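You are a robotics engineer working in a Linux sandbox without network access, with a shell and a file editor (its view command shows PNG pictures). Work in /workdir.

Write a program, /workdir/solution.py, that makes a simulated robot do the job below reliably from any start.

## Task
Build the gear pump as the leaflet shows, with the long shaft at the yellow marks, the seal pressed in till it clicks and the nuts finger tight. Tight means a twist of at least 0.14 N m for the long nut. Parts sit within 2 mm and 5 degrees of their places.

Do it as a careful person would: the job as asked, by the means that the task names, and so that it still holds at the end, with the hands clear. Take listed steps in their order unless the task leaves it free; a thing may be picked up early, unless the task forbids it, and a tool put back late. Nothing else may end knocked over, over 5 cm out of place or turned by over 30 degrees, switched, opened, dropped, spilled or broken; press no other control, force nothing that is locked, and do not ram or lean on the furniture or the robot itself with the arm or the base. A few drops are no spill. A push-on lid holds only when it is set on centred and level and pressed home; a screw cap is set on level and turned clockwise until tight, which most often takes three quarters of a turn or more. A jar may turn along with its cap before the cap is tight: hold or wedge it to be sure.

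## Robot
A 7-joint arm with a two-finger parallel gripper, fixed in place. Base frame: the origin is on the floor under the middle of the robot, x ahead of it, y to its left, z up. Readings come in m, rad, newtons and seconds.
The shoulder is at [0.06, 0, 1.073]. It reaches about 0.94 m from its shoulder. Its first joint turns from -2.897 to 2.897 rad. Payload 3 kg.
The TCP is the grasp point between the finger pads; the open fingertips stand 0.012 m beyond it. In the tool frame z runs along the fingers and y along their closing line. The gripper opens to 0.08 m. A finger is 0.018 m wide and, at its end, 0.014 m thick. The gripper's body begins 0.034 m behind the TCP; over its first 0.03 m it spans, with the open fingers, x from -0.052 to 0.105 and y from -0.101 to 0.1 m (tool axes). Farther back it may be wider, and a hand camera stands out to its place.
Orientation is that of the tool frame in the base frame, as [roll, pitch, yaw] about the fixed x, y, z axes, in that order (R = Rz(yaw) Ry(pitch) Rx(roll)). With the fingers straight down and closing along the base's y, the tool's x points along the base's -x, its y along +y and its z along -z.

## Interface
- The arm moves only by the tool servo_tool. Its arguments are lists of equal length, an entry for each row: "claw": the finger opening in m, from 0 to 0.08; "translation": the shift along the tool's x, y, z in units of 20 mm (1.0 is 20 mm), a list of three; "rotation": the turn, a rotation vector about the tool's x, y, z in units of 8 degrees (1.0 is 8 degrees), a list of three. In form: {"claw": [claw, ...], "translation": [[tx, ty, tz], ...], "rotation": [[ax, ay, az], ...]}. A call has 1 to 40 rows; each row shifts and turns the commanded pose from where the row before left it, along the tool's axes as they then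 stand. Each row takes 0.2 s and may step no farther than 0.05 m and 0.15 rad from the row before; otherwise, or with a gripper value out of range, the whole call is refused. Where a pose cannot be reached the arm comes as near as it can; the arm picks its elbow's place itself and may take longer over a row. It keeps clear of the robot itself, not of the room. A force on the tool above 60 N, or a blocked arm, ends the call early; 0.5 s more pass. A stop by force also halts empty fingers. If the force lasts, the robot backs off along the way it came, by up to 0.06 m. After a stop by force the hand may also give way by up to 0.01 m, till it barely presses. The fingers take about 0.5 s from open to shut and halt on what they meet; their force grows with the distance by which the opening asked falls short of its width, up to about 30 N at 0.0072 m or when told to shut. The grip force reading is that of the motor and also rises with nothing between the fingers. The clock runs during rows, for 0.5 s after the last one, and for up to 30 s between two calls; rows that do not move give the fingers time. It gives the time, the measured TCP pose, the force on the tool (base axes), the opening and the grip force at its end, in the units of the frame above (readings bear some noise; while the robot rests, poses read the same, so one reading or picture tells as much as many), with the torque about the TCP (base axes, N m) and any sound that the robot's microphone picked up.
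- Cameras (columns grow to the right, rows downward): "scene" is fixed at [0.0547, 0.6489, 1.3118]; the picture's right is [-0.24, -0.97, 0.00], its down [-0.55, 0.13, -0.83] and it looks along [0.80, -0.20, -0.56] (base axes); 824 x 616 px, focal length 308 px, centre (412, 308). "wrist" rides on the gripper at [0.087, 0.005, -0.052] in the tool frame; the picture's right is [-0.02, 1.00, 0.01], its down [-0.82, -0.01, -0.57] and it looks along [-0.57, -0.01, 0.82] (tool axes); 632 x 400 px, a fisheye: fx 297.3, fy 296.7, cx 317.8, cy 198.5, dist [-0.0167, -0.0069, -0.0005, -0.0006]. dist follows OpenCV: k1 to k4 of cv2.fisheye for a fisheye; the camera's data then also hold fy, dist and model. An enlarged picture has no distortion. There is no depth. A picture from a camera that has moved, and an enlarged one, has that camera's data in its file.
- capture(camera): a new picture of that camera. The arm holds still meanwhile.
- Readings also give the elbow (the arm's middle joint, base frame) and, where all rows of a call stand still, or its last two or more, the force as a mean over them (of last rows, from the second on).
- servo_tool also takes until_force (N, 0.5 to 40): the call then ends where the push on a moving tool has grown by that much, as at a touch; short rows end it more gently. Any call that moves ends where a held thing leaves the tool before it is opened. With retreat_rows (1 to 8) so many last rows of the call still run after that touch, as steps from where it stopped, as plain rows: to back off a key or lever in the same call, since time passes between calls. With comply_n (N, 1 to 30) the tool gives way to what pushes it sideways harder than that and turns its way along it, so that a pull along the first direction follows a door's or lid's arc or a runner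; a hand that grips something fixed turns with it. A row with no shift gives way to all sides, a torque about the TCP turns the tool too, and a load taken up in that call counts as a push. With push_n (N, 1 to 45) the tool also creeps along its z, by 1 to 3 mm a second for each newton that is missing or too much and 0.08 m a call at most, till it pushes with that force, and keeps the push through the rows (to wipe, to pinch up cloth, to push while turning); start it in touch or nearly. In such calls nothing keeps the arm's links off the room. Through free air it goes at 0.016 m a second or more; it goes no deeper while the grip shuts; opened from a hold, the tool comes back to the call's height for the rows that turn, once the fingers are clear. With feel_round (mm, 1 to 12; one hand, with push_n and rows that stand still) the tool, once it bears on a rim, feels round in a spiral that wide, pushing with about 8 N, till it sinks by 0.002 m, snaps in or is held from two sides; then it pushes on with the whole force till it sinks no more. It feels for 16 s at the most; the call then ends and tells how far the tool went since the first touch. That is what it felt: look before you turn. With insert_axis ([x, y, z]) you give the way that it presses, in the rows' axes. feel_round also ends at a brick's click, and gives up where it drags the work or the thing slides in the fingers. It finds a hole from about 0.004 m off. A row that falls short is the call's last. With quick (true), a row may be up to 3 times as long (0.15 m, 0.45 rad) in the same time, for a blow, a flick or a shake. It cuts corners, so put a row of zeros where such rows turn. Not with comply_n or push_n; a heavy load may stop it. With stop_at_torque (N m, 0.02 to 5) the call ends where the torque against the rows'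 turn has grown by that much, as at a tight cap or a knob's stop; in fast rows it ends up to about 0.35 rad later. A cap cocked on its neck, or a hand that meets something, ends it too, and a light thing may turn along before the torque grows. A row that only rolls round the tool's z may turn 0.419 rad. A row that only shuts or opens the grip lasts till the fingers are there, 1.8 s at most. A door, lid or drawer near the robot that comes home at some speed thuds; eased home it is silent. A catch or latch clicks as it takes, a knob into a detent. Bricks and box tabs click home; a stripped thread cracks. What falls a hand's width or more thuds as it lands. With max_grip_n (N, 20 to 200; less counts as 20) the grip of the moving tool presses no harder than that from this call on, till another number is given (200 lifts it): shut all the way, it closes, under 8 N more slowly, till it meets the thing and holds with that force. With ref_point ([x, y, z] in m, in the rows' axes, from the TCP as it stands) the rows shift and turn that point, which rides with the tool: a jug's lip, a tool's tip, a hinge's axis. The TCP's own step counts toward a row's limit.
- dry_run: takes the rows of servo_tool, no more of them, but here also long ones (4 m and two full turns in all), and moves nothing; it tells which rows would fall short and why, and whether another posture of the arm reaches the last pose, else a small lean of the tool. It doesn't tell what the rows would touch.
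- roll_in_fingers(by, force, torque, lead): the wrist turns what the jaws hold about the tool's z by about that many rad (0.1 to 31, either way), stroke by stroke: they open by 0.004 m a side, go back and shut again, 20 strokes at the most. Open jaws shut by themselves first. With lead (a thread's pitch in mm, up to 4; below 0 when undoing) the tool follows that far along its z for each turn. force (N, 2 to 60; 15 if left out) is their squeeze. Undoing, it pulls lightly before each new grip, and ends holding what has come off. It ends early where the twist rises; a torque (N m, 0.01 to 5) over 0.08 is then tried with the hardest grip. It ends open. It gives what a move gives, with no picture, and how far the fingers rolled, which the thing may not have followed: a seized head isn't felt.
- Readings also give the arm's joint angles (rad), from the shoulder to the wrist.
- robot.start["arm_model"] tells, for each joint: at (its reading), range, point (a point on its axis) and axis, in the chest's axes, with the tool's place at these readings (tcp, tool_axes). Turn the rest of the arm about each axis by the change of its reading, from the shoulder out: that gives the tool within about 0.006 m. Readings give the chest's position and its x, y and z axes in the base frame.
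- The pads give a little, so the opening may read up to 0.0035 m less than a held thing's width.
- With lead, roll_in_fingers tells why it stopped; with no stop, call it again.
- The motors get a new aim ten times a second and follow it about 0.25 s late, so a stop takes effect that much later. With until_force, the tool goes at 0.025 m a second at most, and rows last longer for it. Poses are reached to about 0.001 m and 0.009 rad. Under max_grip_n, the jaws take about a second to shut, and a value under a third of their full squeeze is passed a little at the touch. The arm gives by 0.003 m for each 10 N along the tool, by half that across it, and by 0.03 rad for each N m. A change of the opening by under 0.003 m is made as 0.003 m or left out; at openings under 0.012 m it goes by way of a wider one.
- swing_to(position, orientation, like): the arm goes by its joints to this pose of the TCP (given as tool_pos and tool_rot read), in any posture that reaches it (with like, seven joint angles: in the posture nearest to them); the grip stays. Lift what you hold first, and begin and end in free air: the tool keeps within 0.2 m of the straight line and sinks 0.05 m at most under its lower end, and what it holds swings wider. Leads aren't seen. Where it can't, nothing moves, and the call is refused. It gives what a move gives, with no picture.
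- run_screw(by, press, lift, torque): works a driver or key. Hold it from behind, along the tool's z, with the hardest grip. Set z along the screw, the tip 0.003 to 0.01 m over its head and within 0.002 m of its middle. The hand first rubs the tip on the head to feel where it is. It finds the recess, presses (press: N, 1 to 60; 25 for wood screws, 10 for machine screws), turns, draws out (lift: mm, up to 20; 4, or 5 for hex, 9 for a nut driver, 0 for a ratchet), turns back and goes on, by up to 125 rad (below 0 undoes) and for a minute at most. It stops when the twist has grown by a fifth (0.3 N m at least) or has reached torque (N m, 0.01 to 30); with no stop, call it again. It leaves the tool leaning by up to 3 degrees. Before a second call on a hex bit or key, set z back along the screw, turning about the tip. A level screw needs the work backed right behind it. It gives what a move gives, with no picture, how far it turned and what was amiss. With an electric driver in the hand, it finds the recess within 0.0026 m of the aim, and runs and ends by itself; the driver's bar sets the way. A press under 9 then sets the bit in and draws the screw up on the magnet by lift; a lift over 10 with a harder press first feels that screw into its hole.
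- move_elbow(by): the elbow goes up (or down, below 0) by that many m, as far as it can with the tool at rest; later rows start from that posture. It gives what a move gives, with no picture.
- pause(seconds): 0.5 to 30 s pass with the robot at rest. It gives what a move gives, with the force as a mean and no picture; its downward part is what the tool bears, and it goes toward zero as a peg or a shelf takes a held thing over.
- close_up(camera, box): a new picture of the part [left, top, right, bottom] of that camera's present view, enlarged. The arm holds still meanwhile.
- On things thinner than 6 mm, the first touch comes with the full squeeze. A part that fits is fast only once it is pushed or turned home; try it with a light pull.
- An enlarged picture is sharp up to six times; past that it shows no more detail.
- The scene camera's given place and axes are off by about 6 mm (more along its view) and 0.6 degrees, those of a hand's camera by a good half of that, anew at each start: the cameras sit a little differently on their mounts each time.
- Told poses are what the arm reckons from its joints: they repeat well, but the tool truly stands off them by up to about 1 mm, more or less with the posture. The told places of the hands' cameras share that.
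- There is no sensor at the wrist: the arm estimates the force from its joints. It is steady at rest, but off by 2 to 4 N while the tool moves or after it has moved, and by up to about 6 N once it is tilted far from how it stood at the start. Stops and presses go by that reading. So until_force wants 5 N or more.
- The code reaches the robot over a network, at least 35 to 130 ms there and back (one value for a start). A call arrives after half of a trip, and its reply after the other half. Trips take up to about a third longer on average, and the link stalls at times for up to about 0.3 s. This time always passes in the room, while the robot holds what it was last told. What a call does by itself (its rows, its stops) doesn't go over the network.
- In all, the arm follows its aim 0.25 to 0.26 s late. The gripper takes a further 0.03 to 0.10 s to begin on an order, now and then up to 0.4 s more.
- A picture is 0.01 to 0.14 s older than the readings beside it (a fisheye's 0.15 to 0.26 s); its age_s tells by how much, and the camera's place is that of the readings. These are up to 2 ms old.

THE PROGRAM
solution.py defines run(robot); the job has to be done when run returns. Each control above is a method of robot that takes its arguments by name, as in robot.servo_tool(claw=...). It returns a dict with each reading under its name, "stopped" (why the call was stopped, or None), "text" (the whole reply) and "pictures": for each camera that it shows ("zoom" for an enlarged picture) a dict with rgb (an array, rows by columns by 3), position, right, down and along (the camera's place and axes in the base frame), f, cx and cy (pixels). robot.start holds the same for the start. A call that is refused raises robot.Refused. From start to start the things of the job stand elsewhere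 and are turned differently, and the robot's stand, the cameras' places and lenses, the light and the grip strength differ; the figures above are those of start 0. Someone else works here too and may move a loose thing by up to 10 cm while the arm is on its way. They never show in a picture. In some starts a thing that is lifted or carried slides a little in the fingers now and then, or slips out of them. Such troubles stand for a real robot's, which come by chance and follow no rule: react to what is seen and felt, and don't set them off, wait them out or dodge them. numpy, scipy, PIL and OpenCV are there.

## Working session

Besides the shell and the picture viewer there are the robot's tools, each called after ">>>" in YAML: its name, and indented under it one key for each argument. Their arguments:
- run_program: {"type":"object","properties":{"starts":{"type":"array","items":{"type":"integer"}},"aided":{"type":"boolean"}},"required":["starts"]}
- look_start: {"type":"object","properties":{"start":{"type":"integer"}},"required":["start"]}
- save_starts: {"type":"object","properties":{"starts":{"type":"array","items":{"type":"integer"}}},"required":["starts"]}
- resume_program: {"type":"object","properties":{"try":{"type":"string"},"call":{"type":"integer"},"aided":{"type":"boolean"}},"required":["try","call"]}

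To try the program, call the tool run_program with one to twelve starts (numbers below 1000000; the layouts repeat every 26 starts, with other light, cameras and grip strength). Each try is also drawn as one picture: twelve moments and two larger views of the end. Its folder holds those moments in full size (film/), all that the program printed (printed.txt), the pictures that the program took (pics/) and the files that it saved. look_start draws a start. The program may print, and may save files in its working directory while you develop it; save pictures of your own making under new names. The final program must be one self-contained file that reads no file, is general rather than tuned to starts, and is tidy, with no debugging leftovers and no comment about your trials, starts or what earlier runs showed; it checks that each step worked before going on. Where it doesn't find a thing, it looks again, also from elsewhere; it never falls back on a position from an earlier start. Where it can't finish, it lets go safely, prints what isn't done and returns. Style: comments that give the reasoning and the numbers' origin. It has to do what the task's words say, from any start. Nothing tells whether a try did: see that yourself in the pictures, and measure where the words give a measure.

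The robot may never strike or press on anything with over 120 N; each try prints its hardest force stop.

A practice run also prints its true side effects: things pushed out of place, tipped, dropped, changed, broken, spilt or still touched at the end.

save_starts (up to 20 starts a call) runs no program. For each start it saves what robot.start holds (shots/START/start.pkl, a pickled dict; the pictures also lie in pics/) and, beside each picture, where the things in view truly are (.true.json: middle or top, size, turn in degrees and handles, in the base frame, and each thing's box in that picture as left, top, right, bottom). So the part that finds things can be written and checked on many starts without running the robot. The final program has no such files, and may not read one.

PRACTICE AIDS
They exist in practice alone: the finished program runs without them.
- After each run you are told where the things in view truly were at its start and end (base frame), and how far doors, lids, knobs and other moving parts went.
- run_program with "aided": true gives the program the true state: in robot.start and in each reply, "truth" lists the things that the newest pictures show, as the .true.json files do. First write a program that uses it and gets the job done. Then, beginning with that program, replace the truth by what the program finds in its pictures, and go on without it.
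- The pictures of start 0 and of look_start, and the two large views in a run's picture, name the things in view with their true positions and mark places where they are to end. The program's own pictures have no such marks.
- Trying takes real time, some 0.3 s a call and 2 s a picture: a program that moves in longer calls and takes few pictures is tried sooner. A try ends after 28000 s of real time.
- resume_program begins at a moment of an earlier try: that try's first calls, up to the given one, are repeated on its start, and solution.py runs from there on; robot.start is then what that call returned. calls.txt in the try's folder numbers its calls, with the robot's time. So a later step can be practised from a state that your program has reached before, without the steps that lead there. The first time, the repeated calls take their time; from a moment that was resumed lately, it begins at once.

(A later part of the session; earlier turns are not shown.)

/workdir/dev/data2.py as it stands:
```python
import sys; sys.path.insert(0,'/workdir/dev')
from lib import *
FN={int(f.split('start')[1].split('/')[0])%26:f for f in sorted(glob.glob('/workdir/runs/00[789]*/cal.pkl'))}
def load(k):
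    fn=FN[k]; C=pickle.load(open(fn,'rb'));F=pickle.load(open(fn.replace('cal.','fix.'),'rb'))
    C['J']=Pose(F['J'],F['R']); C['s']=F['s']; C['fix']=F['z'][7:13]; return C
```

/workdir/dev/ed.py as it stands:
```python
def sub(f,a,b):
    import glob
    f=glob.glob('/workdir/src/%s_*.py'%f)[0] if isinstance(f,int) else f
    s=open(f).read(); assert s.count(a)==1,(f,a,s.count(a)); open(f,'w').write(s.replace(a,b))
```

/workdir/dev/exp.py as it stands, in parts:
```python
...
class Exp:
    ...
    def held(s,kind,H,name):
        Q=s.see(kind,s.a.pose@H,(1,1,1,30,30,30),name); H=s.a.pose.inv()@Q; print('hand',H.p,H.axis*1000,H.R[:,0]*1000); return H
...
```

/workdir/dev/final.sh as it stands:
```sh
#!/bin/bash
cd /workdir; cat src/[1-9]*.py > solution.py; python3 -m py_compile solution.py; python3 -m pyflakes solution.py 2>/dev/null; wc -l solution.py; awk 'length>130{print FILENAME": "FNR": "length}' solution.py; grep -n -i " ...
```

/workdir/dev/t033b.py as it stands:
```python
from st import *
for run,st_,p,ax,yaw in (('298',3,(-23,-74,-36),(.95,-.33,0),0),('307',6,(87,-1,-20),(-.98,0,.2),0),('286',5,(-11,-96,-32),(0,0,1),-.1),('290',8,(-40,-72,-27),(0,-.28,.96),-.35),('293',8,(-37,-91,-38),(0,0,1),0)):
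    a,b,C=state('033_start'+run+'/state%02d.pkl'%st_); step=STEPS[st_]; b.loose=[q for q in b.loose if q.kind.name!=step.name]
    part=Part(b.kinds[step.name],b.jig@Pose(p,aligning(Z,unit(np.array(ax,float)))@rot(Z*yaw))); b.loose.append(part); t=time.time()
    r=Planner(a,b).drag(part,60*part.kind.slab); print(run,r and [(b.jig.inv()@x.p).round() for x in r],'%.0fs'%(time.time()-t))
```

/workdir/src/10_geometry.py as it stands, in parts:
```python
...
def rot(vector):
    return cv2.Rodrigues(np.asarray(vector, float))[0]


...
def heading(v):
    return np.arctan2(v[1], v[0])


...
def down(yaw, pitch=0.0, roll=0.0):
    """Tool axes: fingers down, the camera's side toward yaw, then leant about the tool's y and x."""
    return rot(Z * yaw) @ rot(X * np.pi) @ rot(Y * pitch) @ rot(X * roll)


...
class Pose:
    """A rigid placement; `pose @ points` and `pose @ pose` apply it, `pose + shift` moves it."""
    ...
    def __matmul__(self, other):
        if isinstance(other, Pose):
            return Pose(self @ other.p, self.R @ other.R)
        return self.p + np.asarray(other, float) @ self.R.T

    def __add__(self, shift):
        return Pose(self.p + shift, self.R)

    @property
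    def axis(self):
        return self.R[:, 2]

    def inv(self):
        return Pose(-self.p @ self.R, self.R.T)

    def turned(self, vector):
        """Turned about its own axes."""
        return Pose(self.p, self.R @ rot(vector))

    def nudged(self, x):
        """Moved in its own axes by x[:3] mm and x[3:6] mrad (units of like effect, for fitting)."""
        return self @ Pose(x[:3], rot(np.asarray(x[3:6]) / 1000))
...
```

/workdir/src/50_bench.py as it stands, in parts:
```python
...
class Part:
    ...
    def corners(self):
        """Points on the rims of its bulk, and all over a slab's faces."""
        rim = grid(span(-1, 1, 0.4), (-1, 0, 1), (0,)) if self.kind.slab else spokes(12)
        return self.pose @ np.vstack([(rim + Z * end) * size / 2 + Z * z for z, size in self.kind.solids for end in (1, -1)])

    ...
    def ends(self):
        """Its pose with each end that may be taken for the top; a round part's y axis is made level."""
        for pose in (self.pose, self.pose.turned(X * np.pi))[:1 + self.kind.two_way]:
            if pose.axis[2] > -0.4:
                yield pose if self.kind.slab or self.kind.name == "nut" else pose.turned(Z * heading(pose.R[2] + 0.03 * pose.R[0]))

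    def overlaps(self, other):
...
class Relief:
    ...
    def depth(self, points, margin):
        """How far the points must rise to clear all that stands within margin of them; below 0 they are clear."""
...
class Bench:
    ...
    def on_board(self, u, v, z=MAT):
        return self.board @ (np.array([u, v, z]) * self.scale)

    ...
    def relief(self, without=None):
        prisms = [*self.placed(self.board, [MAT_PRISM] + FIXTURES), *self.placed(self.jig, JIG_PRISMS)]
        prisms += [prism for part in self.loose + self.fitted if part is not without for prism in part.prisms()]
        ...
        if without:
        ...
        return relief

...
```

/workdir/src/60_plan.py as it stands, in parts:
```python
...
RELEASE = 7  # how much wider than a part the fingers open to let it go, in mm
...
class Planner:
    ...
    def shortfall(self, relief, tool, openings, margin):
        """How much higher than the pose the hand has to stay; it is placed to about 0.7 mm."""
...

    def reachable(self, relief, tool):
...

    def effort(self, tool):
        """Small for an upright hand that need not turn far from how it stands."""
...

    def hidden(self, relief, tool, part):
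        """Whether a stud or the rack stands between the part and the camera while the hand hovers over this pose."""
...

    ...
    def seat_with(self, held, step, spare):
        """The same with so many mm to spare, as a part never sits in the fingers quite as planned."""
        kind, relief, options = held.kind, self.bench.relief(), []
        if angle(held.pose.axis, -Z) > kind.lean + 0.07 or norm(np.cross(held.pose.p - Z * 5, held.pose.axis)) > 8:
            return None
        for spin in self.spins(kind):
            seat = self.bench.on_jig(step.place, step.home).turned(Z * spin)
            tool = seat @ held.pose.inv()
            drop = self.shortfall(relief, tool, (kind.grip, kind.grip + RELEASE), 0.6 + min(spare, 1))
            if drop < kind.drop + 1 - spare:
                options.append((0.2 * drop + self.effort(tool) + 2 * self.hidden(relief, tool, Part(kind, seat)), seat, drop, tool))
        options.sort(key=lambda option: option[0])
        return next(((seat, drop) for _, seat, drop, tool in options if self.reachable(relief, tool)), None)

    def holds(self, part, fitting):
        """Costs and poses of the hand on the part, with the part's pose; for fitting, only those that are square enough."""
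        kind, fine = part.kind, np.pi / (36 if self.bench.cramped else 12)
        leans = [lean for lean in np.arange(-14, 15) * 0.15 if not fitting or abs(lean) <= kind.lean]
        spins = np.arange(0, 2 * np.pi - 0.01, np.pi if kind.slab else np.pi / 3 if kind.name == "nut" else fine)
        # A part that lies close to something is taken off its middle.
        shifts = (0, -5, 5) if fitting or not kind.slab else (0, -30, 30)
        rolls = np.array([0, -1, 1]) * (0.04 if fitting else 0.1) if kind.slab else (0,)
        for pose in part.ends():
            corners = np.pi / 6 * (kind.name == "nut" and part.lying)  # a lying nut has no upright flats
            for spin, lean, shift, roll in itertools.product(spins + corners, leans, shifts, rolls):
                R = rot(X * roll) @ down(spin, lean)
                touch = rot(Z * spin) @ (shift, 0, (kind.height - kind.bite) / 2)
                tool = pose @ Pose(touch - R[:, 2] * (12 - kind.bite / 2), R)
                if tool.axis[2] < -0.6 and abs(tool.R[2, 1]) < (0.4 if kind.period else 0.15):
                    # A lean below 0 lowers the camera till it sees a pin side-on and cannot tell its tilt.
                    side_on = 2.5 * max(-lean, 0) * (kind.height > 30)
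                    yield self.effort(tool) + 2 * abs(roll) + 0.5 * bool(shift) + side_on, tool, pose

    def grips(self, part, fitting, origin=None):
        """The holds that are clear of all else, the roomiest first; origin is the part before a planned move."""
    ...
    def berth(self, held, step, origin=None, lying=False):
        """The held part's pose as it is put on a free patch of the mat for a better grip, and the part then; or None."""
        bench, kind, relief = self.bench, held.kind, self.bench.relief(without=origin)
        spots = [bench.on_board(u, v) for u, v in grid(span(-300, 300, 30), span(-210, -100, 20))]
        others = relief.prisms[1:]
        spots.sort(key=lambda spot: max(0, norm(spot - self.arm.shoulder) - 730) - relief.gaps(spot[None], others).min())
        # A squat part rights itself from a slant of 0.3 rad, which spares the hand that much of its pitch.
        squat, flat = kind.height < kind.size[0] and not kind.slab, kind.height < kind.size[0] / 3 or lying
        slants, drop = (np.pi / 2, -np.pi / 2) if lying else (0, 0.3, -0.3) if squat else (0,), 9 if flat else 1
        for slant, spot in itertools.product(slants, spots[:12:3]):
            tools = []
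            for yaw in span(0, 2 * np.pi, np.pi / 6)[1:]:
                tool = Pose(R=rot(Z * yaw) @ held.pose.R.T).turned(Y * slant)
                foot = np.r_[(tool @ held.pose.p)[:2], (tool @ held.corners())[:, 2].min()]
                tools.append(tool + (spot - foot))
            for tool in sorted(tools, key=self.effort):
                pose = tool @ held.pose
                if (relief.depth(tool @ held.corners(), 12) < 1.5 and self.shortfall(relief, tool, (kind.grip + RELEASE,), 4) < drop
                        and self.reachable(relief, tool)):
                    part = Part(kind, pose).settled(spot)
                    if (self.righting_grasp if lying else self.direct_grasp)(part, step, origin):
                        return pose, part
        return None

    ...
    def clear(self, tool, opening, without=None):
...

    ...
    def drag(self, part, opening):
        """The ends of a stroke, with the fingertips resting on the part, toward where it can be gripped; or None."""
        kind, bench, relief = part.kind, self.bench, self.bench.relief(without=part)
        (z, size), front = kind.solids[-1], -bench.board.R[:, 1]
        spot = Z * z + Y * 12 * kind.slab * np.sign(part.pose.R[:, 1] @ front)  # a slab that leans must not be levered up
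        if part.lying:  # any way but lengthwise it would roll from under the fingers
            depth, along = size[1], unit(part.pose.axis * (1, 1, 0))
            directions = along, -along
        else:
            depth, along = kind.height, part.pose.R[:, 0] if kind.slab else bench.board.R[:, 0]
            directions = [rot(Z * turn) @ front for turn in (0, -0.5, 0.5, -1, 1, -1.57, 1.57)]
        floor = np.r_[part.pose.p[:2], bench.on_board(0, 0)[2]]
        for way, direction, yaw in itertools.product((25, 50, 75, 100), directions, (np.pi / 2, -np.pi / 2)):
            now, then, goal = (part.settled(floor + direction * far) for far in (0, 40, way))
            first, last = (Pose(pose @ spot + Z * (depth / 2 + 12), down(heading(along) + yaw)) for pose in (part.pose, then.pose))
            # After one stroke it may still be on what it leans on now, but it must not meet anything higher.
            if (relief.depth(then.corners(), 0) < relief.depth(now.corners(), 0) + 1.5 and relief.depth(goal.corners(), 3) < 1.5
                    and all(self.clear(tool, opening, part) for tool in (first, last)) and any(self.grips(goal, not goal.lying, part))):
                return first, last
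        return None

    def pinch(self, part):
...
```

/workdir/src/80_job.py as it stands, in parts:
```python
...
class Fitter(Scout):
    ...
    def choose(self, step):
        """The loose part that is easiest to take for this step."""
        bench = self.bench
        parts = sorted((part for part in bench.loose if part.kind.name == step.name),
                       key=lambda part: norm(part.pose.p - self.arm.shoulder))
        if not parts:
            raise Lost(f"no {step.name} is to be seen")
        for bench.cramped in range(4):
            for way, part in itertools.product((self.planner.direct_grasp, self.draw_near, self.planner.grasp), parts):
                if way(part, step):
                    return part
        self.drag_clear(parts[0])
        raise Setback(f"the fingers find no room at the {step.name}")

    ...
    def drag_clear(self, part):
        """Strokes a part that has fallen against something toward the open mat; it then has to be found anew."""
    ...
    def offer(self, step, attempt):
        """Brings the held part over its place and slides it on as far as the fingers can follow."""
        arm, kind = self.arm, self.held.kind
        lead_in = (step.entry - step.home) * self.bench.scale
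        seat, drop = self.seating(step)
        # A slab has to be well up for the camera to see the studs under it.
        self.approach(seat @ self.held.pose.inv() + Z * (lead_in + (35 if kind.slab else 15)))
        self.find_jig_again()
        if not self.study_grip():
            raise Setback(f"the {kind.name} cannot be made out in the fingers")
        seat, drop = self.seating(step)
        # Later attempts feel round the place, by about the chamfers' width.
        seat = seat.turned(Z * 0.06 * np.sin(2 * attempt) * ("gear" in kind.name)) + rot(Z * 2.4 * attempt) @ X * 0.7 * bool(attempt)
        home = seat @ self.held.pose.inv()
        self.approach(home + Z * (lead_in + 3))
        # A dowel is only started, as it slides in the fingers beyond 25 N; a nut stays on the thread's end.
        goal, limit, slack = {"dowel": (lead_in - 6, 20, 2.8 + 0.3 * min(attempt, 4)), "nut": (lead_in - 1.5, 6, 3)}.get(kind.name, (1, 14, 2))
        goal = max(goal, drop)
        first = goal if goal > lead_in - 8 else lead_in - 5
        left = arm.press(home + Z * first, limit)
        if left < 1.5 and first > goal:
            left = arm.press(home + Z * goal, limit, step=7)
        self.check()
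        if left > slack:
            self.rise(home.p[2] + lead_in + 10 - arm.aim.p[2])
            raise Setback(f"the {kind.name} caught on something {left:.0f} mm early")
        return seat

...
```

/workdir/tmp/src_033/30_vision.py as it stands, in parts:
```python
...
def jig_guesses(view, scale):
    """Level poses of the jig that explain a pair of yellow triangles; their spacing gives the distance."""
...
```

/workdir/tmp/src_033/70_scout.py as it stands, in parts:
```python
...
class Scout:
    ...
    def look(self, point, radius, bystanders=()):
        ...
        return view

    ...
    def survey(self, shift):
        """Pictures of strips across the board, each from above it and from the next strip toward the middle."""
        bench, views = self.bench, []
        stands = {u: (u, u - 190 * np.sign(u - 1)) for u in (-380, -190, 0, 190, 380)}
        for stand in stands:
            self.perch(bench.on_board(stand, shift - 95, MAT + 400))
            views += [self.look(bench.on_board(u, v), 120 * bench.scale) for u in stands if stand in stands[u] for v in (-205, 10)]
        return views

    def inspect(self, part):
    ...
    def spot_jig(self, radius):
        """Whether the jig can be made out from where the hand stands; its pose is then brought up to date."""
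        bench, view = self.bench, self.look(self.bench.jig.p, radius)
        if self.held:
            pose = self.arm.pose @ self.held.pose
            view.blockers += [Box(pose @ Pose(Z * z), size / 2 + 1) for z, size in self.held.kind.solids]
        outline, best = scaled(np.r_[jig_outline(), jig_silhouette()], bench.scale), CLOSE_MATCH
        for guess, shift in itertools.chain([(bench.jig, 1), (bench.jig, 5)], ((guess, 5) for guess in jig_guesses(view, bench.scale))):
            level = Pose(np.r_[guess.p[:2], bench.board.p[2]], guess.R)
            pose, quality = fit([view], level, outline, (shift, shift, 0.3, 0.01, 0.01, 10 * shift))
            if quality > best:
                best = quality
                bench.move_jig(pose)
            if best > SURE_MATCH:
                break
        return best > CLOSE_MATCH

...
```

```bash
cd /workdir; cat > tmp/e.py <<'E'
from ed import sub
sub(80,'''        self.drag_clear(parts[0])
''','''        bench.cramped = 0
        if parts[0].lying or not parts[0].kind.pin:
            self.drag_clear(parts[0])
''')
sub(20,'''    @property
    def blur(self):''','''    @property
    def pin(self):
        return self.height > 30

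    @property
    def blur(self):''')
sub(60,"* (kind.height > 30)","* kind.pin")
sub(50,'''                yield pose if self.kind.slab or self.kind.name == "nut" else pose.turned(Z * heading(pose.R[2] + 0.03 * pose.R[0]))
''','''                angular = self.kind.slab or self.kind.name == "nut"
                yield pose if angular else pose.turned(Z * heading(pose.R[2] + 0.03 * pose.R[0]))
''')
sub(60,'''                options.append((0.2 * drop + self.effort(tool) + 2 * self.hidden(relief, tool, Part(kind, seat)), seat, drop, tool))
''','''                cost = 0.2 * drop + self.effort(tool) + 2 * self.hidden(relief, tool, Part(kind, seat))
                options.append((cost, seat, drop, tool))
''')
sub(60,'''                if (relief.depth(tool @ held.corners(), 12) < 1.5 and self.shortfall(relief, tool, (kind.grip + RELEASE,), 4) < drop
                        and self.reachable(relief, tool)):
''','''                if (relief.depth(tool @ held.corners(), 12) < 1.5
                        and self.shortfall(relief, tool, (kind.grip + RELEASE,), 4) < drop and self.reachable(relief, tool)):
''')
sub(60,'''            first, last = (Pose(pose @ spot + Z * (depth / 2 + 12), down(heading(along) + yaw)) for pose in (part.pose, then.pose))
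''','''            stroke = [Pose(there.pose @ spot + Z * (depth / 2 + 12), down(heading(along) + yaw)) for there in (part, then)]
''')
sub(60,'''            if (relief.depth(then.corners(), 0) < relief.depth(now.corners(), 0) + 1.5 and relief.depth(goal.corners(), 3) < 1.5
                    and all(self.clear(tool, opening, part) for tool in (first, last)) and any(self.grips(goal, not goal.lying, part))):
                return first, last
''','''            if (relief.depth(then.corners(), 0) < relief.depth(now.corners(), 0) + 1.5
                    and relief.depth(goal.corners(), 3) < 1.5 and all(self.clear(tool, opening, part) for tool in stroke)
                    and any(self.grips(goal, not goal.lying, part))):
                return stroke
''')
sub(70,'''        for guess, shift in itertools.chain([(bench.jig, 1), (bench.jig, 5)], ((guess, 5) for guess in jig_guesses(view, bench.scale))):
''','''        by_marks = ((guess, 5) for guess in jig_guesses(view, bench.scale))
        for guess, shift in itertools.chain([(bench.jig, 1), (bench.jig, 5)], by_marks):
''')
sub(70,'''            views += [self.look(bench.on_board(u, v), 120 * bench.scale) for u in stands if stand in stands[u] for v in (-205, 10)]
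''','''            views += [self.look(bench.on_board(u, v), 120 * bench.scale)
                      for u in stands if stand in stands[u] for v in (-205, 10)]
''')
sub(80,'''        seat = seat.turned(Z * 0.06 * np.sin(2 * attempt) * ("gear" in kind.name)) + rot(Z * 2.4 * attempt) @ X * 0.7 * bool(attempt)
''','''        if attempt:
            seat = seat.turned(Z * 0.06 * np.sin(2 * attempt) * ("gear" in kind.name)) + rot(Z * 2.4 * attempt) @ X * 0.7
''')
sub(80,'''        goal, limit, slack = {"dowel": (lead_in - 6, 20, 2.8 + 0.3 * min(attempt, 4)), "nut": (lead_in - 1.5, 6, 3)}.get(kind.name, (1, 14, 2))
''','''        part_way = {"dowel": (lead_in - 6, 20, 2.8 + 0.3 * min(attempt, 4)), "nut": (lead_in - 1.5, 6, 3)}
        goal, limit, slack = part_way.get(kind.name, (1, 14, 2))
''')
E
dev/py tmp/e.py; dev/final.sh; TO=200 dev/py dev/t033b.py; TO=100 dev/py dev/plan_test.py 7 | cut -c1-200; cp -r src tmp/src_038
```

```text
1816 solution.py
298 [array([-23., -74., -20]), array([15., -87., -20])] 1s
307 None 0s
286 [array([-12., -108., -10]), array([21., -130., -10])] 1s
290 [array([-44., -83., -16]), array([-44., -123., -26])] 1s
293 [array([-37., -103., -24]), array([-37., -143., -25])] 2s
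7 4s bu15d8(17,0,-136) bu15d8(15,0,-136) do30d0(18,14,-136) do45d0(7,0,-76) si0d11(16,30,-136) ho0d0(12,29,-136) dr15d0(18,0,-136) id15d6(16,0,-136) si0d6(20,30,-136) co0d0(14,28,-136) se0d4(20,16,-13
```

>>> run_program:
  starts: [312,316,317,318,319,322,324,325,329,330,334,336]

```text
start 312: the program ran to its end; ended at 1355 s after 894 calls; force stops 0; side effects: none; picture: runs/038_start312/film.png
truly, at the start (base frame, m): drive gear middle [0.784, 0.354, 0.79], turned -50.0 degrees; idler gear middle [0.821, 0.309, 0.779], turned -50.0 degrees; journal bush middle [0.694, 0.167, 0.757], turned -76.0 degrees; dowel pin middle [0.853, 0.239, 0.774], turned 159.0 degrees; side plate middle [0.572, 0.617, 0.76], turned -50.0 degrees; journal bush middle [0.642, 0.135, 0.757], turned -178.0 degrees; side plate middle [0.483, 0.725, 0.76], turned -50.0 degrees; gear housing middle [0.374, 0.648, 0.76], turned -27.0 degrees; pump front cover middle [0.493, 0.434, 0.761], turned -61.0 degrees; thick washer middle [0.324, 0.611, 0.76], turned 121.0 degrees; thick washer middle [0.357, 0.572, 0.76], turned -68.0 degrees; thick washer middle [0.391, 0.533, 0.76], turned -56.0 degrees; thick washer middle [0.424, 0.493, 0.76], turned 108.0 degrees; shaft seal middle [0.782, 0.26, 0.755], turned 153.0 degrees; long nut middle [0.55, 0.26, 0.757], turned 143.0 degrees; long nut middle [0.658, 0.18, 0.757], turned -46.0 degrees
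truly, at the end (base frame, m): drive gear middle [0.666, 0.484, 0.817], turned -50.0 degrees; side plate middle [0.675, 0.474, 0.794], turned -50.0 degrees; side plate middle [0.675, 0.474, 0.818], turned -50.0 degrees; gear housing middle [0.675, 0.474, 0.806], turned -50.0 degrees; pump front cover middle [0.675, 0.474, 0.831], turned -50.0 degrees; thick washer middle [0.688, 0.43, 0.844], turned 85.0 degrees; thick washer middle [0.634, 0.494, 0.844], turned -58.0 degrees; thick washer middle [0.717, 0.454, 0.844], turned -92.0 degrees; thick washer middle [0.663, 0.518, 0.844], turned 88.0 degrees; shaft seal middle [0.666, 0.484, 0.839], turned 178.0 degrees; long nut middle [0.663, 0.519, 0.852], turned -43.0 degrees; long nut middle [0.716, 0.454, 0.852], turned 77.0 degrees; long nut middle [0.633, 0.494, 0.852], turned -39.0 degrees; long nut middle [0.687, 0.43, 0.852], turned -161.0 degrees; gear pump board middle [0.607, 0.419, 0.755], turned -50.0 degrees; pump rear cover middle [0.675, 0.474, 0.802], turned -50.0 degrees
The pump is built.

start 316: the program ran to its end; ended at 1516 s after 939 calls; force stops 0; side effects: none; picture: runs/038_start316/film.png
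truly, at the start (base frame, m): drive gear middle [0.828, 0.257, 0.792], turned -51.0 degrees; idler gear middle [0.833, 0.129, 0.779], turned 176.0 degrees; journal bush middle [0.537, 0.357, 0.759], turned -163.0 degrees; dowel pin middle [0.879, 0.156, 0.776], turned 114.0 degrees; side plate middle [0.622, 0.519, 0.763], turned -51.0 degrees; journal bush middle [0.721, 0.176, 0.759], turned 94.0 degrees; side plate middle [0.536, 0.627, 0.763], turned -51.0 degrees; gear housing middle [0.456, 0.521, 0.763], turned -61.0 degrees; pump front cover middle [0.315, 0.542, 0.764], turned 147.0 degrees; thick washer middle [0.377, 0.517, 0.763], turned -51.0 degrees; thick washer middle [0.407, 0.477, 0.763], turned 126.0 degrees; thick washer middle [0.443, 0.438, 0.763], turned -61.0 degrees; thick washer middle [0.474, 0.396, 0.763], turned 112.0 degrees; shaft seal middle [0.879, 0.079, 0.758], turned -126.0 degrees; long nut middle [0.751, 0.211, 0.76], turned 147.0 degrees; long nut middle [0.763, 0.156, 0.76], turned -10.0 degrees
truly, at the end (base frame, m): drive gear middle [0.714, 0.387, 0.819], turned -51.0 degrees; side plate middle [0.722, 0.377, 0.796], turned -51.0 degrees; side plate middle [0.722, 0.377, 0.82], turned -51.0 degrees; gear housing middle [0.722, 0.377, 0.808], turned -51.0 degrees; pump front cover middle [0.723, 0.377, 0.832], turned -51.0 degrees; thick washer middle [0.734, 0.333, 0.845], turned -87.0 degrees; thick washer middle [0.683, 0.397, 0.845], turned 120.0 degrees; thick washer middle [0.763, 0.357, 0.845], turned -89.0 degrees; thick washer middle [0.711, 0.42, 0.845], turned 61.0 degrees; shaft seal middle [0.714, 0.387, 0.84], turned -102.0 degrees; long nut middle [0.763, 0.356, 0.854], turned -124.0 degrees; long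 nut middle [0.734, 0.333, 0.854], turned 122.0 degrees; long nut middle [0.711, 0.421, 0.854], turned -122.0 degrees; long nut middle [0.682, 0.397, 0.854], turned 64.0 degrees; gear pump board middle [0.654, 0.323, 0.758], turned -51.0 degrees; pump rear cover middle [0.722, 0.377, 0.804], turned -51.0 degrees
bush: the bush is not where it was; trying again
The pump is built.

start 317: the program ran to its end; ended at 1531 s after 978 calls; force stops 0; side effects: none; picture: runs/038_start317/film.png
truly, at the start (base frame, m): drive gear middle [0.83, 0.273, 0.789], turned -50.0 degrees; idler gear middle [0.867, 0.231, 0.778], turned -50.0 degrees; journal bush middle [0.683, 0.125, 0.756], turned -100.0 degrees; dowel pin middle [0.886, 0.175, 0.773], turned 163.0 degrees; side plate middle [0.621, 0.526, 0.76], turned -50.0 degrees; journal bush middle [0.594, 0.327, 0.756], turned 6.0 degrees; side plate middle [0.533, 0.629, 0.76], turned -50.0 degrees; gear housing middle [0.569, 0.234, 0.76], turned -43.0 degrees; pump front cover middle [0.368, 0.611, 0.759], turned 124.0 degrees; thick washer middle [0.381, 0.516, 0.76], turned -61.0 degrees; thick washer middle [0.413, 0.477, 0.76], turned -39.0 degrees; thick washer middle [0.445, 0.44, 0.76], turned 119.0 degrees; thick washer middle [0.479, 0.402, 0.76], turned -72.0 degrees; shaft seal middle [0.82, 0.079, 0.755], turned 33.0 degrees; long nut middle [0.626, 0.145, 0.757], turned 30.0 degrees; long nut middle [0.656, 0.12, 0.757], turned 163.0 degrees
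truly, at the end (base frame, m): drive gear middle [0.714, 0.4, 0.815], turned -49.0 degrees; side plate middle [0.723, 0.391, 0.792], turned -49.0 degrees; side plate middle [0.723, 0.39, 0.816], turned -50.0 degrees; gear housing middle [0.723, 0.391, 0.804], turned -50.0 degrees; pump front cover middle [0.723, 0.39, 0.828], turned -50.0 degrees; thick washer middle [0.735, 0.348, 0.841], turned -96.0 degrees; thick washer middle [0.682, 0.41, 0.841], turned -15.0 degrees; thick washer middle [0.763, 0.372, 0.841], turned 130.0 degrees; thick washer middle [0.711, 0.433, 0.841], turned -91.0 degrees; shaft seal middle [0.714, 0.4, 0.836], turned 58.0 degrees; long nut middle [0.71, 0.433, 0.85], turned 49.0 degrees; long nut middle [0.735, 0.347, 0.85], turned 168.0 degrees; long nut middle [0.763, 0.371, 0.85], turned 169.0 degrees; long nut middle [0.682, 0.409, 0.85], turned -10.0 degrees; gear pump board middle [0.658, 0.334, 0.755], turned -50.0 degrees; pump rear cover middle [0.723, 0.39, 0.801], turned -49.0 degrees
washer: the washer slipped out of the fingers; trying again
The pump is built.

start 318: the program ran to its end; ended at 1292 s after 912 calls; force stops 0; side effects: none; picture: runs/038_start318/film.png
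truly, at the start (base frame, m): drive gear middle [0.708, 0.276, 0.794], turned -48.0 degrees; idler gear middle [0.745, 0.235, 0.783], turned -48.0 degrees; journal bush middle [0.56, 0.256, 0.762], turned 80.0 degrees; dowel pin middle [0.782, 0.193, 0.778], turned -57.0 degrees; side plate middle [0.494, 0.521, 0.765], turned -48.0 degrees; journal bush middle [0.439, 0.264, 0.762], turned -26.0 degrees; dowel pin middle [0.798, 0.144, 0.778], turned -106.0 degrees; side plate middle [0.404, 0.62, 0.765], turned -48.0 degrees; gear housing middle [0.386, 0.454, 0.765], turned 140.0 degrees; pump front cover middle [0.36, 0.274, 0.764], turned 26.0 degrees; thick washer middle [0.255, 0.506, 0.765], turned -30.0 degrees; thick washer middle [0.289, 0.467, 0.765], turned 136.0 degrees; thick washer middle [0.322, 0.43, 0.765], turned 150.0 degrees; thick washer middle [0.355, 0.394, 0.765], turned -32.0 degrees; shaft seal middle [0.698, 0.138, 0.76], turned -31.0 degrees; long nut middle [0.529, 0.124, 0.762], turned 177.0 degrees
truly, at the end (base frame, m): drive gear middle [0.589, 0.398, 0.82], turned -47.0 degrees; side plate middle [0.598, 0.388, 0.797], turned -48.0 degrees; side plate middle [0.597, 0.388, 0.82], turned -48.0 degrees; gear housing middle [0.598, 0.388, 0.809], turned 132.0 degrees; pump front cover middle [0.597, 0.388, 0.833], turned -48.0 degrees; thick washer middle [0.611, 0.346, 0.845], turned -77.0 degrees; thick washer middle [0.557, 0.406, 0.845], turned 148.0 degrees; thick washer middle [0.638, 0.37, 0.845], turned 118.0 degrees; thick washer middle [0.584, 0.43, 0.845], turned -50.0 degrees; shaft seal middle [0.589, 0.398, 0.841], turned -4.0 degrees; long nut middle [0.584, 0.43, 0.854], turned 108.0 degrees; long nut middle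 [0.638, 0.37, 0.854], turned -65.0 degrees; long nut middle [0.611, 0.345, 0.854], turned 61.0 degrees; long nut middle [0.557, 0.405, 0.854], turned 119.0 degrees; gear pump board middle [0.535, 0.331, 0.76], turned -48.0 degrees; pump rear cover middle [0.598, 0.388, 0.805], turned -48.0 degrees
bush: the bush is not where it was; trying again
idler gear: the idler gear caught on something 4 mm early; trying again
The pump is built.

start 319: the program ran to its end; ended at 1919 s after 1355 calls; force stops 0; side effects: none; picture: runs/038_start319/film.png
truly, at the start (base frame, m): drive gear middle [0.831, 0.234, 0.795], turned -51.0 degrees; idler gear middle [0.866, 0.191, 0.784], turned -51.0 degrees; journal bush middle [0.79, 0.043, 0.762], turned 43.0 degrees; side plate middle [0.628, 0.494, 0.765], turned -51.0 degrees; journal bush middle [0.842, 0.091, 0.762], turned -123.0 degrees; dowel pin middle [0.914, 0.093, 0.779], turned 109.0 degrees; side plate middle [0.542, 0.6, 0.765], turned -51.0 degrees; gear housing middle [0.52, 0.443, 0.765], turned 114.0 degrees; pump front cover middle [0.397, 0.382, 0.766], turned 155.0 degrees; thick washer middle [0.385, 0.492, 0.765], turned 120.0 degrees; thick washer middle [0.417, 0.452, 0.765], turned 127.0 degrees; thick washer middle [0.449, 0.413, 0.765], turned -40.0 degrees; thick washer middle [0.48, 0.373, 0.765], turned -57.0 degrees; shaft seal middle [0.837, 0.036, 0.761], turned 115.0 degrees; long nut middle [0.699, 0.094, 0.763], turned -81.0 degrees; long nut middle [0.72, 0.015, 0.763], turned -170.0 degrees
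truly, at the end (base frame, m): drive gear middle [0.719, 0.36, 0.821], turned -16.0 degrees; side plate middle [0.727, 0.35, 0.799], turned -51.0 degrees; side plate middle [0.727, 0.35, 0.822], turned -51.0 degrees; gear housing middle [0.727, 0.35, 0.81], turned 129.0 degrees; pump front cover middle [0.727, 0.35, 0.835], turned -51.0 degrees; thick washer middle [0.739, 0.307, 0.847], turned 85.0 degrees; thick washer middle [0.687, 0.37, 0.847], turned 121.0 degrees; thick washer middle [0.767, 0.331, 0.847], turned -61.0 degrees; thick washer middle [0.715, 0.394, 0.847], turned -78.0 degrees; shaft seal middle [0.719, 0.36, 0.842], turned 139.0 degrees; long nut middle [0.716, 0.394, 0.856], turned 150.0 degrees; long nut middle [0.738, 0.307, 0.856], turned 35.0 degrees; long nut middle [0.767, 0.33, 0.856], turned -87.0 degrees; long nut middle [0.687, 0.37, 0.856], turned 99.0 degrees; gear pump board middle [0.659, 0.3, 0.761], turned -51.0 degrees; pump rear cover middle [0.727, 0.35, 0.807], turned -51.0 degrees
bush: the bush slipped out of the fingers; trying again
bush: the bush is not where it was; trying again
drive gear: the drive gear slipped out of the fingers; trying again
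idler gear: the idler gear slipped out of the fingers; trying again
idler gear: no idler gear is to be seen; trying again
idler gear: the fingers find no room at the idler gear; trying again
idler gear: no idler gear is to be seen; trying again
idler gear: the fingers find no room at the idler gear; trying again
idler gear: the idler gear is not where it was; trying again
cover: the cover slipped out of the fingers; trying again
The pump is built.

start 322: the program ran to its end; ended at 1302 s after 834 calls; force stops 0; side effects: none; picture: runs/038_start322/film.png
truly, at the start (base frame, m): drive gear middle [0.785, 0.302, 0.79], turned -52.0 degrees; idler gear middle [0.82, 0.257, 0.779], turned -52.0 degrees; journal bush middle [0.431, 0.383, 0.757], turned 159.0 degrees; dowel pin middle [0.855, 0.213, 0.774], turned -52.0 degrees; side plate middle [0.585, 0.564, 0.761], turned -52.0 degrees; journal bush middle [0.714, 0.516, 0.75], turned 47.0 degrees; dowel pin middle [0.878, 0.147, 0.774], turned 49.0 degrees; side plate middle [0.501, 0.672, 0.761], turned -52.0 degrees; gear housing middle [0.297, 0.593, 0.761], turned 65.0 degrees; pump front cover middle [0.52, 0.283, 0.762], turned -162.0 degrees; thick washer middle [0.342, 0.566, 0.761], turned 116.0 degrees; thick washer middle [0.375, 0.526, 0.761], turned -59.0 degrees; thick washer middle [0.403, 0.486, 0.761], turned -68.0 degrees; thick washer middle [0.435, 0.447, 0.761], turned 126.0 degrees; shaft seal middle [0.895, 0.097, 0.756], turned 108.0 degrees; long nut middle [0.634, 0.169, 0.758], turned 52.0 degrees
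truly, at the end (base frame, m): drive gear middle [0.673, 0.432, 0.816], turned -51.0 degrees; side plate middle [0.681, 0.421, 0.794], turned -52.0 degrees; side plate middle [0.681, 0.421, 0.817], turned -52.0 degrees; gear housing middle [0.681, 0.421, 0.805], turned -52.0 degrees; pump front cover middle [0.681, 0.421, 0.83], turned -52.0 degrees; thick washer middle [0.692, 0.377, 0.842], turned 79.0 degrees; thick washer middle [0.642, 0.442, 0.842], turned -66.0 degrees; thick washer middle [0.722, 0.401, 0.842], turned -90.0 degrees; thick washer middle [0.671, 0.465, 0.842], turned 74.0 degrees; shaft seal middle [0.673, 0.432, 0.838], turned 146.0 degrees; long nut middle [0.671, 0.465, 0.851], turned -130.0 degrees; long nut middle [0.692, 0.378, 0.851], turned -60.0 degrees; long nut middle [0.721, 0.4, 0.851], turned 61.0 degrees; long nut middle [0.642, 0.442, 0.851], turned -177.0 degrees; gear pump board middle [0.614, 0.369, 0.756], turned -52.0 degrees; pump rear cover middle [0.681, 0.421, 0.802], turned -52.0 degrees
The pump is built.

start 324: the program ran to its end; ended at 1312 s after 890 calls; force stops 0; side effects: none; picture: runs/038_start324/film.png
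truly, at the start (base frame, m): drive gear middle [0.779, 0.16, 0.787], turned -50.0 degrees; idler gear middle [0.814, 0.118, 0.777], turned -50.0 degrees; journal bush middle [0.572, 0.237, 0.756], turned -123.0 degrees; dowel pin middle [0.849, 0.076, 0.772], turned 70.0 degrees; side plate middle [0.58, 0.407, 0.759], turned -50.0 degrees; dowel pin middle [0.89, 0.011, 0.772], turned -77.0 degrees; side plate middle [0.496, 0.509, 0.759], turned -50.0 degrees; gear housing middle [0.583, 0.123, 0.759], turned -2.0 degrees; pump front cover middle [0.361, 0.484, 0.76], turned -143.0 degrees; thick washer middle [0.346, 0.401, 0.759], turned -52.0 degrees; thick washer middle [0.378, 0.365, 0.759], turned 121.0 degrees; thick washer middle [0.407, 0.327, 0.759], turned 148.0 degrees; thick washer middle [0.44, 0.291, 0.759], turned 119.0 degrees; shaft seal middle [0.799, -0.043, 0.754], turned -115.0 degrees; long nut middle [0.609, 0.009, 0.756], turned -159.0 degrees; long nut middle [0.742, 0.034, 0.756], turned 133.0 degrees
truly, at the end (base frame, m): drive gear middle [0.671, 0.285, 0.813], turned -47.0 degrees; side plate middle [0.679, 0.276, 0.791], turned -50.0 degrees; side plate middle [0.679, 0.275, 0.813], turned -50.0 degrees; gear housing middle [0.679, 0.275, 0.802], turned -50.0 degrees; pump front cover middle [0.679, 0.275, 0.826], turned -50.0 degrees; thick washer middle [0.691, 0.234, 0.838], turned -87.0 degrees; thick washer middle [0.641, 0.295, 0.838], turned 116.0 degrees; thick washer middle [0.668, 0.317, 0.838], turned 127.0 degrees; thick washer middle [0.718, 0.256, 0.838], turned 98.0 degrees; shaft seal middle [0.671, 0.285, 0.833], turned -91.0 degrees; long nut middle [0.668, 0.317, 0.846], turned -116.0 degrees; long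 nut middle [0.718, 0.256, 0.846], turned 124.0 degrees; long nut middle [0.691, 0.234, 0.846], turned 5.0 degrees; long nut middle [0.64, 0.294, 0.846], turned 69.0 degrees; gear pump board middle [0.614, 0.221, 0.755], turned -50.0 degrees; pump rear cover middle [0.679, 0.275, 0.799], turned -50.0 degrees
The pump is built.

start 325: the program ran to its end; ended at 1362 s after 861 calls; force stops 0; side effects: none; picture: runs/038_start325/film.png
truly, at the start (base frame, m): drive gear middle [0.684, 0.349, 0.787], turned -43.0 degrees; idler gear middle [0.727, 0.31, 0.776], turned -43.0 degrees; journal bush middle [0.719, 0.045, 0.754], turned -61.0 degrees; dowel pin middle [0.769, 0.27, 0.771], turned -101.0 degrees; side plate middle [0.44, 0.582, 0.757], turned -43.0 degrees; dowel pin middle [0.811, 0.231, 0.771], turned -126.0 degrees; side plate middle [0.338, 0.677, 0.757], turned -43.0 degrees; gear housing middle [0.443, 0.286, 0.757], turned 113.0 degrees; pump front cover middle [0.187, 0.47, 0.758], turned 118.0 degrees; thick washer middle [0.193, 0.545, 0.757], turned 135.0 degrees; thick washer middle [0.231, 0.51, 0.757], turned -46.0 degrees; thick washer middle [0.271, 0.474, 0.757], turned -29.0 degrees; thick washer middle [0.308, 0.44, 0.757], turned 144.0 degrees; shaft seal middle [0.786, 0.182, 0.752], turned -150.0 degrees; long nut middle [0.587, 0.221, 0.754], turned -41.0 degrees; long nut middle [0.562, 0.162, 0.754], turned -131.0 degrees
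truly, at the end (base frame, m): drive gear middle [0.55, 0.464, 0.814], turned -44.0 degrees; side plate middle [0.56, 0.454, 0.791], turned -43.0 degrees; side plate middle [0.56, 0.454, 0.815], turned -43.0 degrees; gear housing middle [0.56, 0.454, 0.803], turned 137.0 degrees; pump front cover middle [0.56, 0.454, 0.828], turned -43.0 degrees; thick washer middle [0.578, 0.412, 0.841], turned 92.0 degrees; thick washer middle [0.516, 0.469, 0.841], turned -59.0 degrees; thick washer middle [0.604, 0.44, 0.841], turned -57.0 degrees; thick washer middle [0.542, 0.497, 0.841], turned 131.0 degrees; shaft seal middle [0.55, 0.464, 0.836], turned -117.0 degrees; long nut middle [0.604, 0.44, 0.85], turned -89.0 degrees; long nut middle [0.542, 0.497, 0.85], turned -151.0 degrees; long nut middle [0.578, 0.412, 0.85], turned 92.0 degrees; long nut middle [0.517, 0.469, 0.85], turned -88.0 degrees; gear pump board middle [0.501, 0.39, 0.753], turned -43.0 degrees; pump rear cover middle [0.56, 0.454, 0.799], turned -43.0 degrees
The pump is built.

start 329: the program ran to its end; ended at 1294 s after 863 calls; force stops 0; side effects: none; picture: runs/038_start329/film.png
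truly, at the start (base frame, m): drive gear middle [0.764, -0.303, 0.794], turned -88.0 degrees; idler gear middle [0.765, -0.359, 0.782], turned -88.0 degrees; journal bush middle [0.631, -0.339, 0.761], turned 152.0 degrees; dowel pin middle [0.767, -0.415, 0.778], turned -134.0 degrees; side plate middle [0.759, 0.026, 0.764], turned -88.0 degrees; journal bush middle [0.621, -0.154, 0.761], turned 105.0 degrees; side plate middle [0.755, 0.162, 0.764], turned -88.0 degrees; gear housing middle [0.519, -0.025, 0.764], turned 96.0 degrees; pump front cover middle [0.507, 0.187, 0.765], turned -91.0 degrees; thick washer middle [0.566, 0.172, 0.764], turned -76.0 degrees; thick washer middle [0.566, 0.122, 0.764], turned -109.0 degrees; thick washer middle [0.568, 0.07, 0.764], turned 98.0 degrees; thick washer middle [0.569, 0.018, 0.764], turned 96.0 degrees; shaft seal middle [0.66, -0.455, 0.759], turned 71.0 degrees; long nut middle [0.609, -0.183, 0.761], turned -169.0 degrees; long nut middle [0.535, -0.32, 0.761], turned -66.0 degrees
truly, at the end (base frame, m): drive gear middle [0.751, -0.131, 0.82], turned -88.0 degrees; side plate middle [0.751, -0.144, 0.797], turned -89.0 degrees; side plate middle [0.751, -0.144, 0.82], turned -88.0 degrees; gear housing middle [0.751, -0.144, 0.809], turned 91.0 degrees; pump front cover middle [0.751, -0.145, 0.833], turned -88.0 degrees; thick washer middle [0.734, -0.186, 0.846], turned -120.0 degrees; thick washer middle [0.732, -0.105, 0.846], turned -91.0 degrees; thick washer middle [0.771, -0.185, 0.846], turned 70.0 degrees; thick washer middle [0.768, -0.104, 0.846], turned 82.0 degrees; shaft seal middle [0.751, -0.132, 0.841], turned 103.0 degrees; long nut middle [0.734, -0.186, 0.854], turned -80.0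 degrees; long nut middle [0.769, -0.103, 0.854], turned 37.0 degrees; long nut middle [0.732, -0.104, 0.854], turned 49.0 degrees; long nut middle [0.771, -0.185, 0.854], turned 159.0 degrees; gear pump board middle [0.667, -0.147, 0.76], turned -88.0 degrees; pump rear cover middle [0.751, -0.144, 0.805], turned -88.0 degrees
The pump is built.

start 330: the program ran to its end; ended at 1391 s after 930 calls; force stops 0; side effects: none; picture: runs/038_start330/film.png
truly, at the start (base frame, m): drive gear middle [0.774, 0.327, 0.784], turned -40.0 degrees; idler gear middle [0.817, 0.291, 0.772], turned -40.0 degrees; journal bush middle [0.537, 0.34, 0.751], turned 180.0 degrees; dowel pin middle [0.86, 0.255, 0.768], turned 77.0 degrees; side plate middle [0.524, 0.541, 0.754], turned -40.0 degrees; journal bush middle [0.642, 0.251, 0.751], turned -153.0 degrees; dowel pin middle [0.879, 0.213, 0.768], turned -104.0 degrees; side plate middle [0.42, 0.629, 0.754], turned -40.0 degrees; gear housing middle [0.29, 0.394, 0.753], turned 44.0 degrees; pump front cover middle [0.3, 0.588, 0.755], turned 50.0 degrees; thick washer middle [0.286, 0.492, 0.754], turned -61.0 degrees; thick washer middle [0.326, 0.458, 0.754], turned -50.0 degrees; thick washer middle [0.366, 0.428, 0.754], turned -19.0 degrees; thick washer middle [0.403, 0.396, 0.754], turned -35.0 degrees; shaft seal middle [0.799, 0.085, 0.749], turned -126.0 degrees; long nut middle [0.585, 0.224, 0.751], turned 95.0 degrees
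truly, at the end (base frame, m): drive gear middle [0.638, 0.432, 0.81], turned -40.0 degrees; side plate middle [0.648, 0.424, 0.787], turned -40.0 degrees; side plate middle [0.649, 0.424, 0.811], turned -40.0 degrees; gear housing middle [0.649, 0.424, 0.799], turned -40.0 degrees; pump front cover middle [0.649, 0.424, 0.823], turned -40.0 degrees; thick washer middle [0.668, 0.383, 0.836], turned -102.0 degrees; thick washer middle [0.606, 0.436, 0.836], turned -122.0 degrees; thick washer middle [0.692, 0.412, 0.836], turned -40.0 degrees; thick washer middle [0.629, 0.464, 0.836], turned -46.0 degrees; shaft seal middle [0.638, 0.432, 0.831], turned -91.0 degrees; long nut middle [0.629, 0.464, 0.845], turned -135.0 degrees; long nut middle [0.668, 0.383, 0.845], turned 108.0 degrees; long nut middle [0.692, 0.412, 0.845], turned -76.0 degrees; long nut middle [0.605, 0.436, 0.845], turned -73.0 degrees; gear pump board middle [0.593, 0.358, 0.75], turned -40.0 degrees; pump rear cover middle [0.648, 0.424, 0.795], turned -40.0 degrees
idler gear: the idler gear slipped out of the fingers; trying again
The pump is built.

start 334: the program ran to its end; ended at 1260 s after 875 calls; force stops 0; side effects: none; picture: runs/038_start334/film.png
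truly, at the start (base frame, m): drive gear middle [0.799, 0.14, 0.787], turned -50.0 degrees; idler gear middle [0.711, 0.041, 0.774], turned 171.0 degrees; journal bush middle [0.567, 0.083, 0.754], turned 178.0 degrees; dowel pin middle [0.872, 0.052, 0.771], turned 157.0 degrees; side plate middle [0.587, 0.402, 0.757], turned -50.0 degrees; journal bush middle [0.707, 0.124, 0.754], turned 72.0 degrees; dowel pin middle [0.919, 0.025, 0.771], turned 158.0 degrees; side plate middle [0.498, 0.509, 0.757], turned -50.0 degrees; gear housing middle [0.565, 0.243, 0.757], turned 131.0 degrees; pump front cover middle [0.319, 0.329, 0.758], turned 139.0 degrees; thick washer middle [0.34, 0.396, 0.757], turned -49.0 degrees; thick washer middle [0.374, 0.355, 0.757], turned -39.0 degrees; thick washer middle [0.405, 0.317, 0.757], turned 118.0 degrees; thick washer middle [0.439, 0.278, 0.757], turned -71.0 degrees; shaft seal middle [0.835, -0.098, 0.752], turned 6.0 degrees; long nut middle [0.607, 0.043, 0.754], turned 47.0 degrees
truly, at the end (base frame, m): drive gear middle [0.68, 0.269, 0.814], turned -51.0 degrees; side plate middle [0.689, 0.259, 0.791], turned -50.0 degrees; side plate middle [0.689, 0.259, 0.815], turned -50.0 degrees; gear housing middle [0.689, 0.259, 0.803], turned 130.0 degrees; pump front cover middle [0.688, 0.259, 0.828], turned -50.0 degrees; thick washer middle [0.7, 0.215, 0.841], turned -100.0 degrees; thick washer middle [0.647, 0.279, 0.841], turned -59.0 degrees; thick washer middle [0.676, 0.303, 0.841], turned 98.0 degrees; thick washer middle [0.73, 0.239, 0.841], turned -91.0 degrees; shaft seal middle [0.68, 0.27, 0.836], turned 31.0 degrees; long nut middle [0.676, 0.303, 0.85], turned -10.0 degrees; long nut middle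 [0.701, 0.215, 0.85], turned 51.0 degrees; long nut middle [0.73, 0.239, 0.85], turned 172.0 degrees; long nut middle [0.647, 0.279, 0.85], turned 114.0 degrees; gear pump board middle [0.622, 0.204, 0.753], turned -50.0 degrees; pump rear cover middle [0.689, 0.259, 0.799], turned -50.0 degrees
bush: the bush is not where it was; trying again
The pump is built.

start 336: the program ran to its end; ended at 108 s after 78 calls; force stops 0; side effects: none; picture: runs/038_start336/film.png
truly, at the start (base frame, m): drive gear middle [0.683, 0.319, 0.789], turned -48.0 degrees; idler gear middle [0.719, 0.279, 0.778], turned -48.0 degrees; journal bush middle [0.335, 0.361, 0.758], turned 25.0 degrees; dowel pin middle [0.755, 0.239, 0.774], turned -48.0 degrees; side plate middle [0.474, 0.554, 0.761], turned -48.0 degrees; journal bush middle [0.709, 0.002, 0.75], turned 40.0 degrees; dowel pin middle [0.808, 0.187, 0.774], turned 57.0 degrees; side plate middle [0.386, 0.65, 0.761], turned -48.0 degrees; gear housing middle [0.458, 0.347, 0.761], turned 60.0 degrees; pump front cover middle [0.348, 0.299, 0.759], turned 24.0 degrees; thick washer middle [0.34, 0.431, 0.761], turned -46.0 degrees; shaft seal middle [0.742, 0.193, 0.756], turned -136.0 degrees; long nut middle [0.478, 0.165, 0.75], turned -43.0 degrees; long nut middle [0.559, 0.142, 0.758], turned 78.0 degrees; long nut middle [0.682, 0.154, 0.758], turned 129.0 degrees; long nut middle [0.62, 0.047, 0.758], turned 75.0 degrees
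truly, at the end (base frame, m): drive gear middle [0.683, 0.319, 0.789], turned -48.0 degrees; idler gear middle [0.719, 0.279, 0.778], turned -48.0 degrees; journal bush middle [0.335, 0.361, 0.758], turned 25.0 degrees; dowel pin middle [0.755, 0.239, 0.774], turned -48.0 degrees; side plate middle [0.474, 0.554, 0.761], turned -48.0 degrees; journal bush middle [0.709, 0.002, 0.75], turned 40.0 degrees; dowel pin middle [0.808, 0.187, 0.774], turned 57.0 degrees; side plate middle [0.386, 0.65, 0.761], turned -48.0 degrees; gear housing middle [0.458, 0.347, 0.761], turned 60.0 degrees; pump front cover middle [0.348, 0.299, 0.759], turned 24.0 degrees; thick washer middle [0.242, 0.538, 0.761], turned -51.0 degrees; thick washer middle [0.276, 0.501, 0.761], turned -36.0 degrees; thick washer middle [0.306, 0.467, 0.761], turned -58.0 degrees; thick washer middle [0.34, 0.431, 0.761], turned -46.0 degrees; shaft seal middle [0.742, 0.193, 0.756], turned -136.0 degrees; long nut middle [0.478, 0.165, 0.75], turned -43.0 degrees
Not finished: the camera cannot be brought there. Still to be fitted: bush, bush, dowel, dowel, side plate, housing, drive gear, idler gear, side plate, cover, seal, washer, washer, washer, washer, nut, nut, nut, nut.
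```

```bash
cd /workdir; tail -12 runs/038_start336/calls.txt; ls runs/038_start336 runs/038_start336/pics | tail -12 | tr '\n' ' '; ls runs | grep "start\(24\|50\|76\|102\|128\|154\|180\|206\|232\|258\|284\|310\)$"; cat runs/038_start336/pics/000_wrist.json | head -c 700
```

```text
67 64.3 s close_up
68 64.4 s close_up
69 64.6 s close_up
70 66.0 s swing_to
71 67.3 s servo_tool
72 67.4 s close_up
73 67.5 s close_up
74 101.6 s swing_to
75 102.8 s servo_tool
76 102.9 s close_up
77 106.9 s swing_to
78 108.1 s servo_tool
077_zoom.json 077_zoom.png 078_zoom.json 078_zoom.png 079_zoom.json 079_zoom.png 083_zoom.json 083_zoom.png 084_zoom.json 084_zoom.png 088_zoom.json 088_zoom.png 009_start128
025_start154
031_start258
{"position": [0.4419, 0.0003, 1.0915], "right": [0.0719, 0.9971, 0.024], "down": [0.8404, -0.0736, 0.5369], "along": [0.5371, -0.0185, -0.8433], "f": 323.4, "cx": 323.5, "cy": 195.7, "fy": 322.8, "dist": [-0.0439, -0.0165, 0.0014, -0.0007], "model": "fisheye", "age_s": 0.226}
```

>>> save_starts:
  starts: [336,319]

```text
shots/336: start.pkl, pics/000_scene.true.json, pics/000_wrist.true.json
shots/319: start.pkl, pics/000_scene.true.json, pics/000_wrist.true.json
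```

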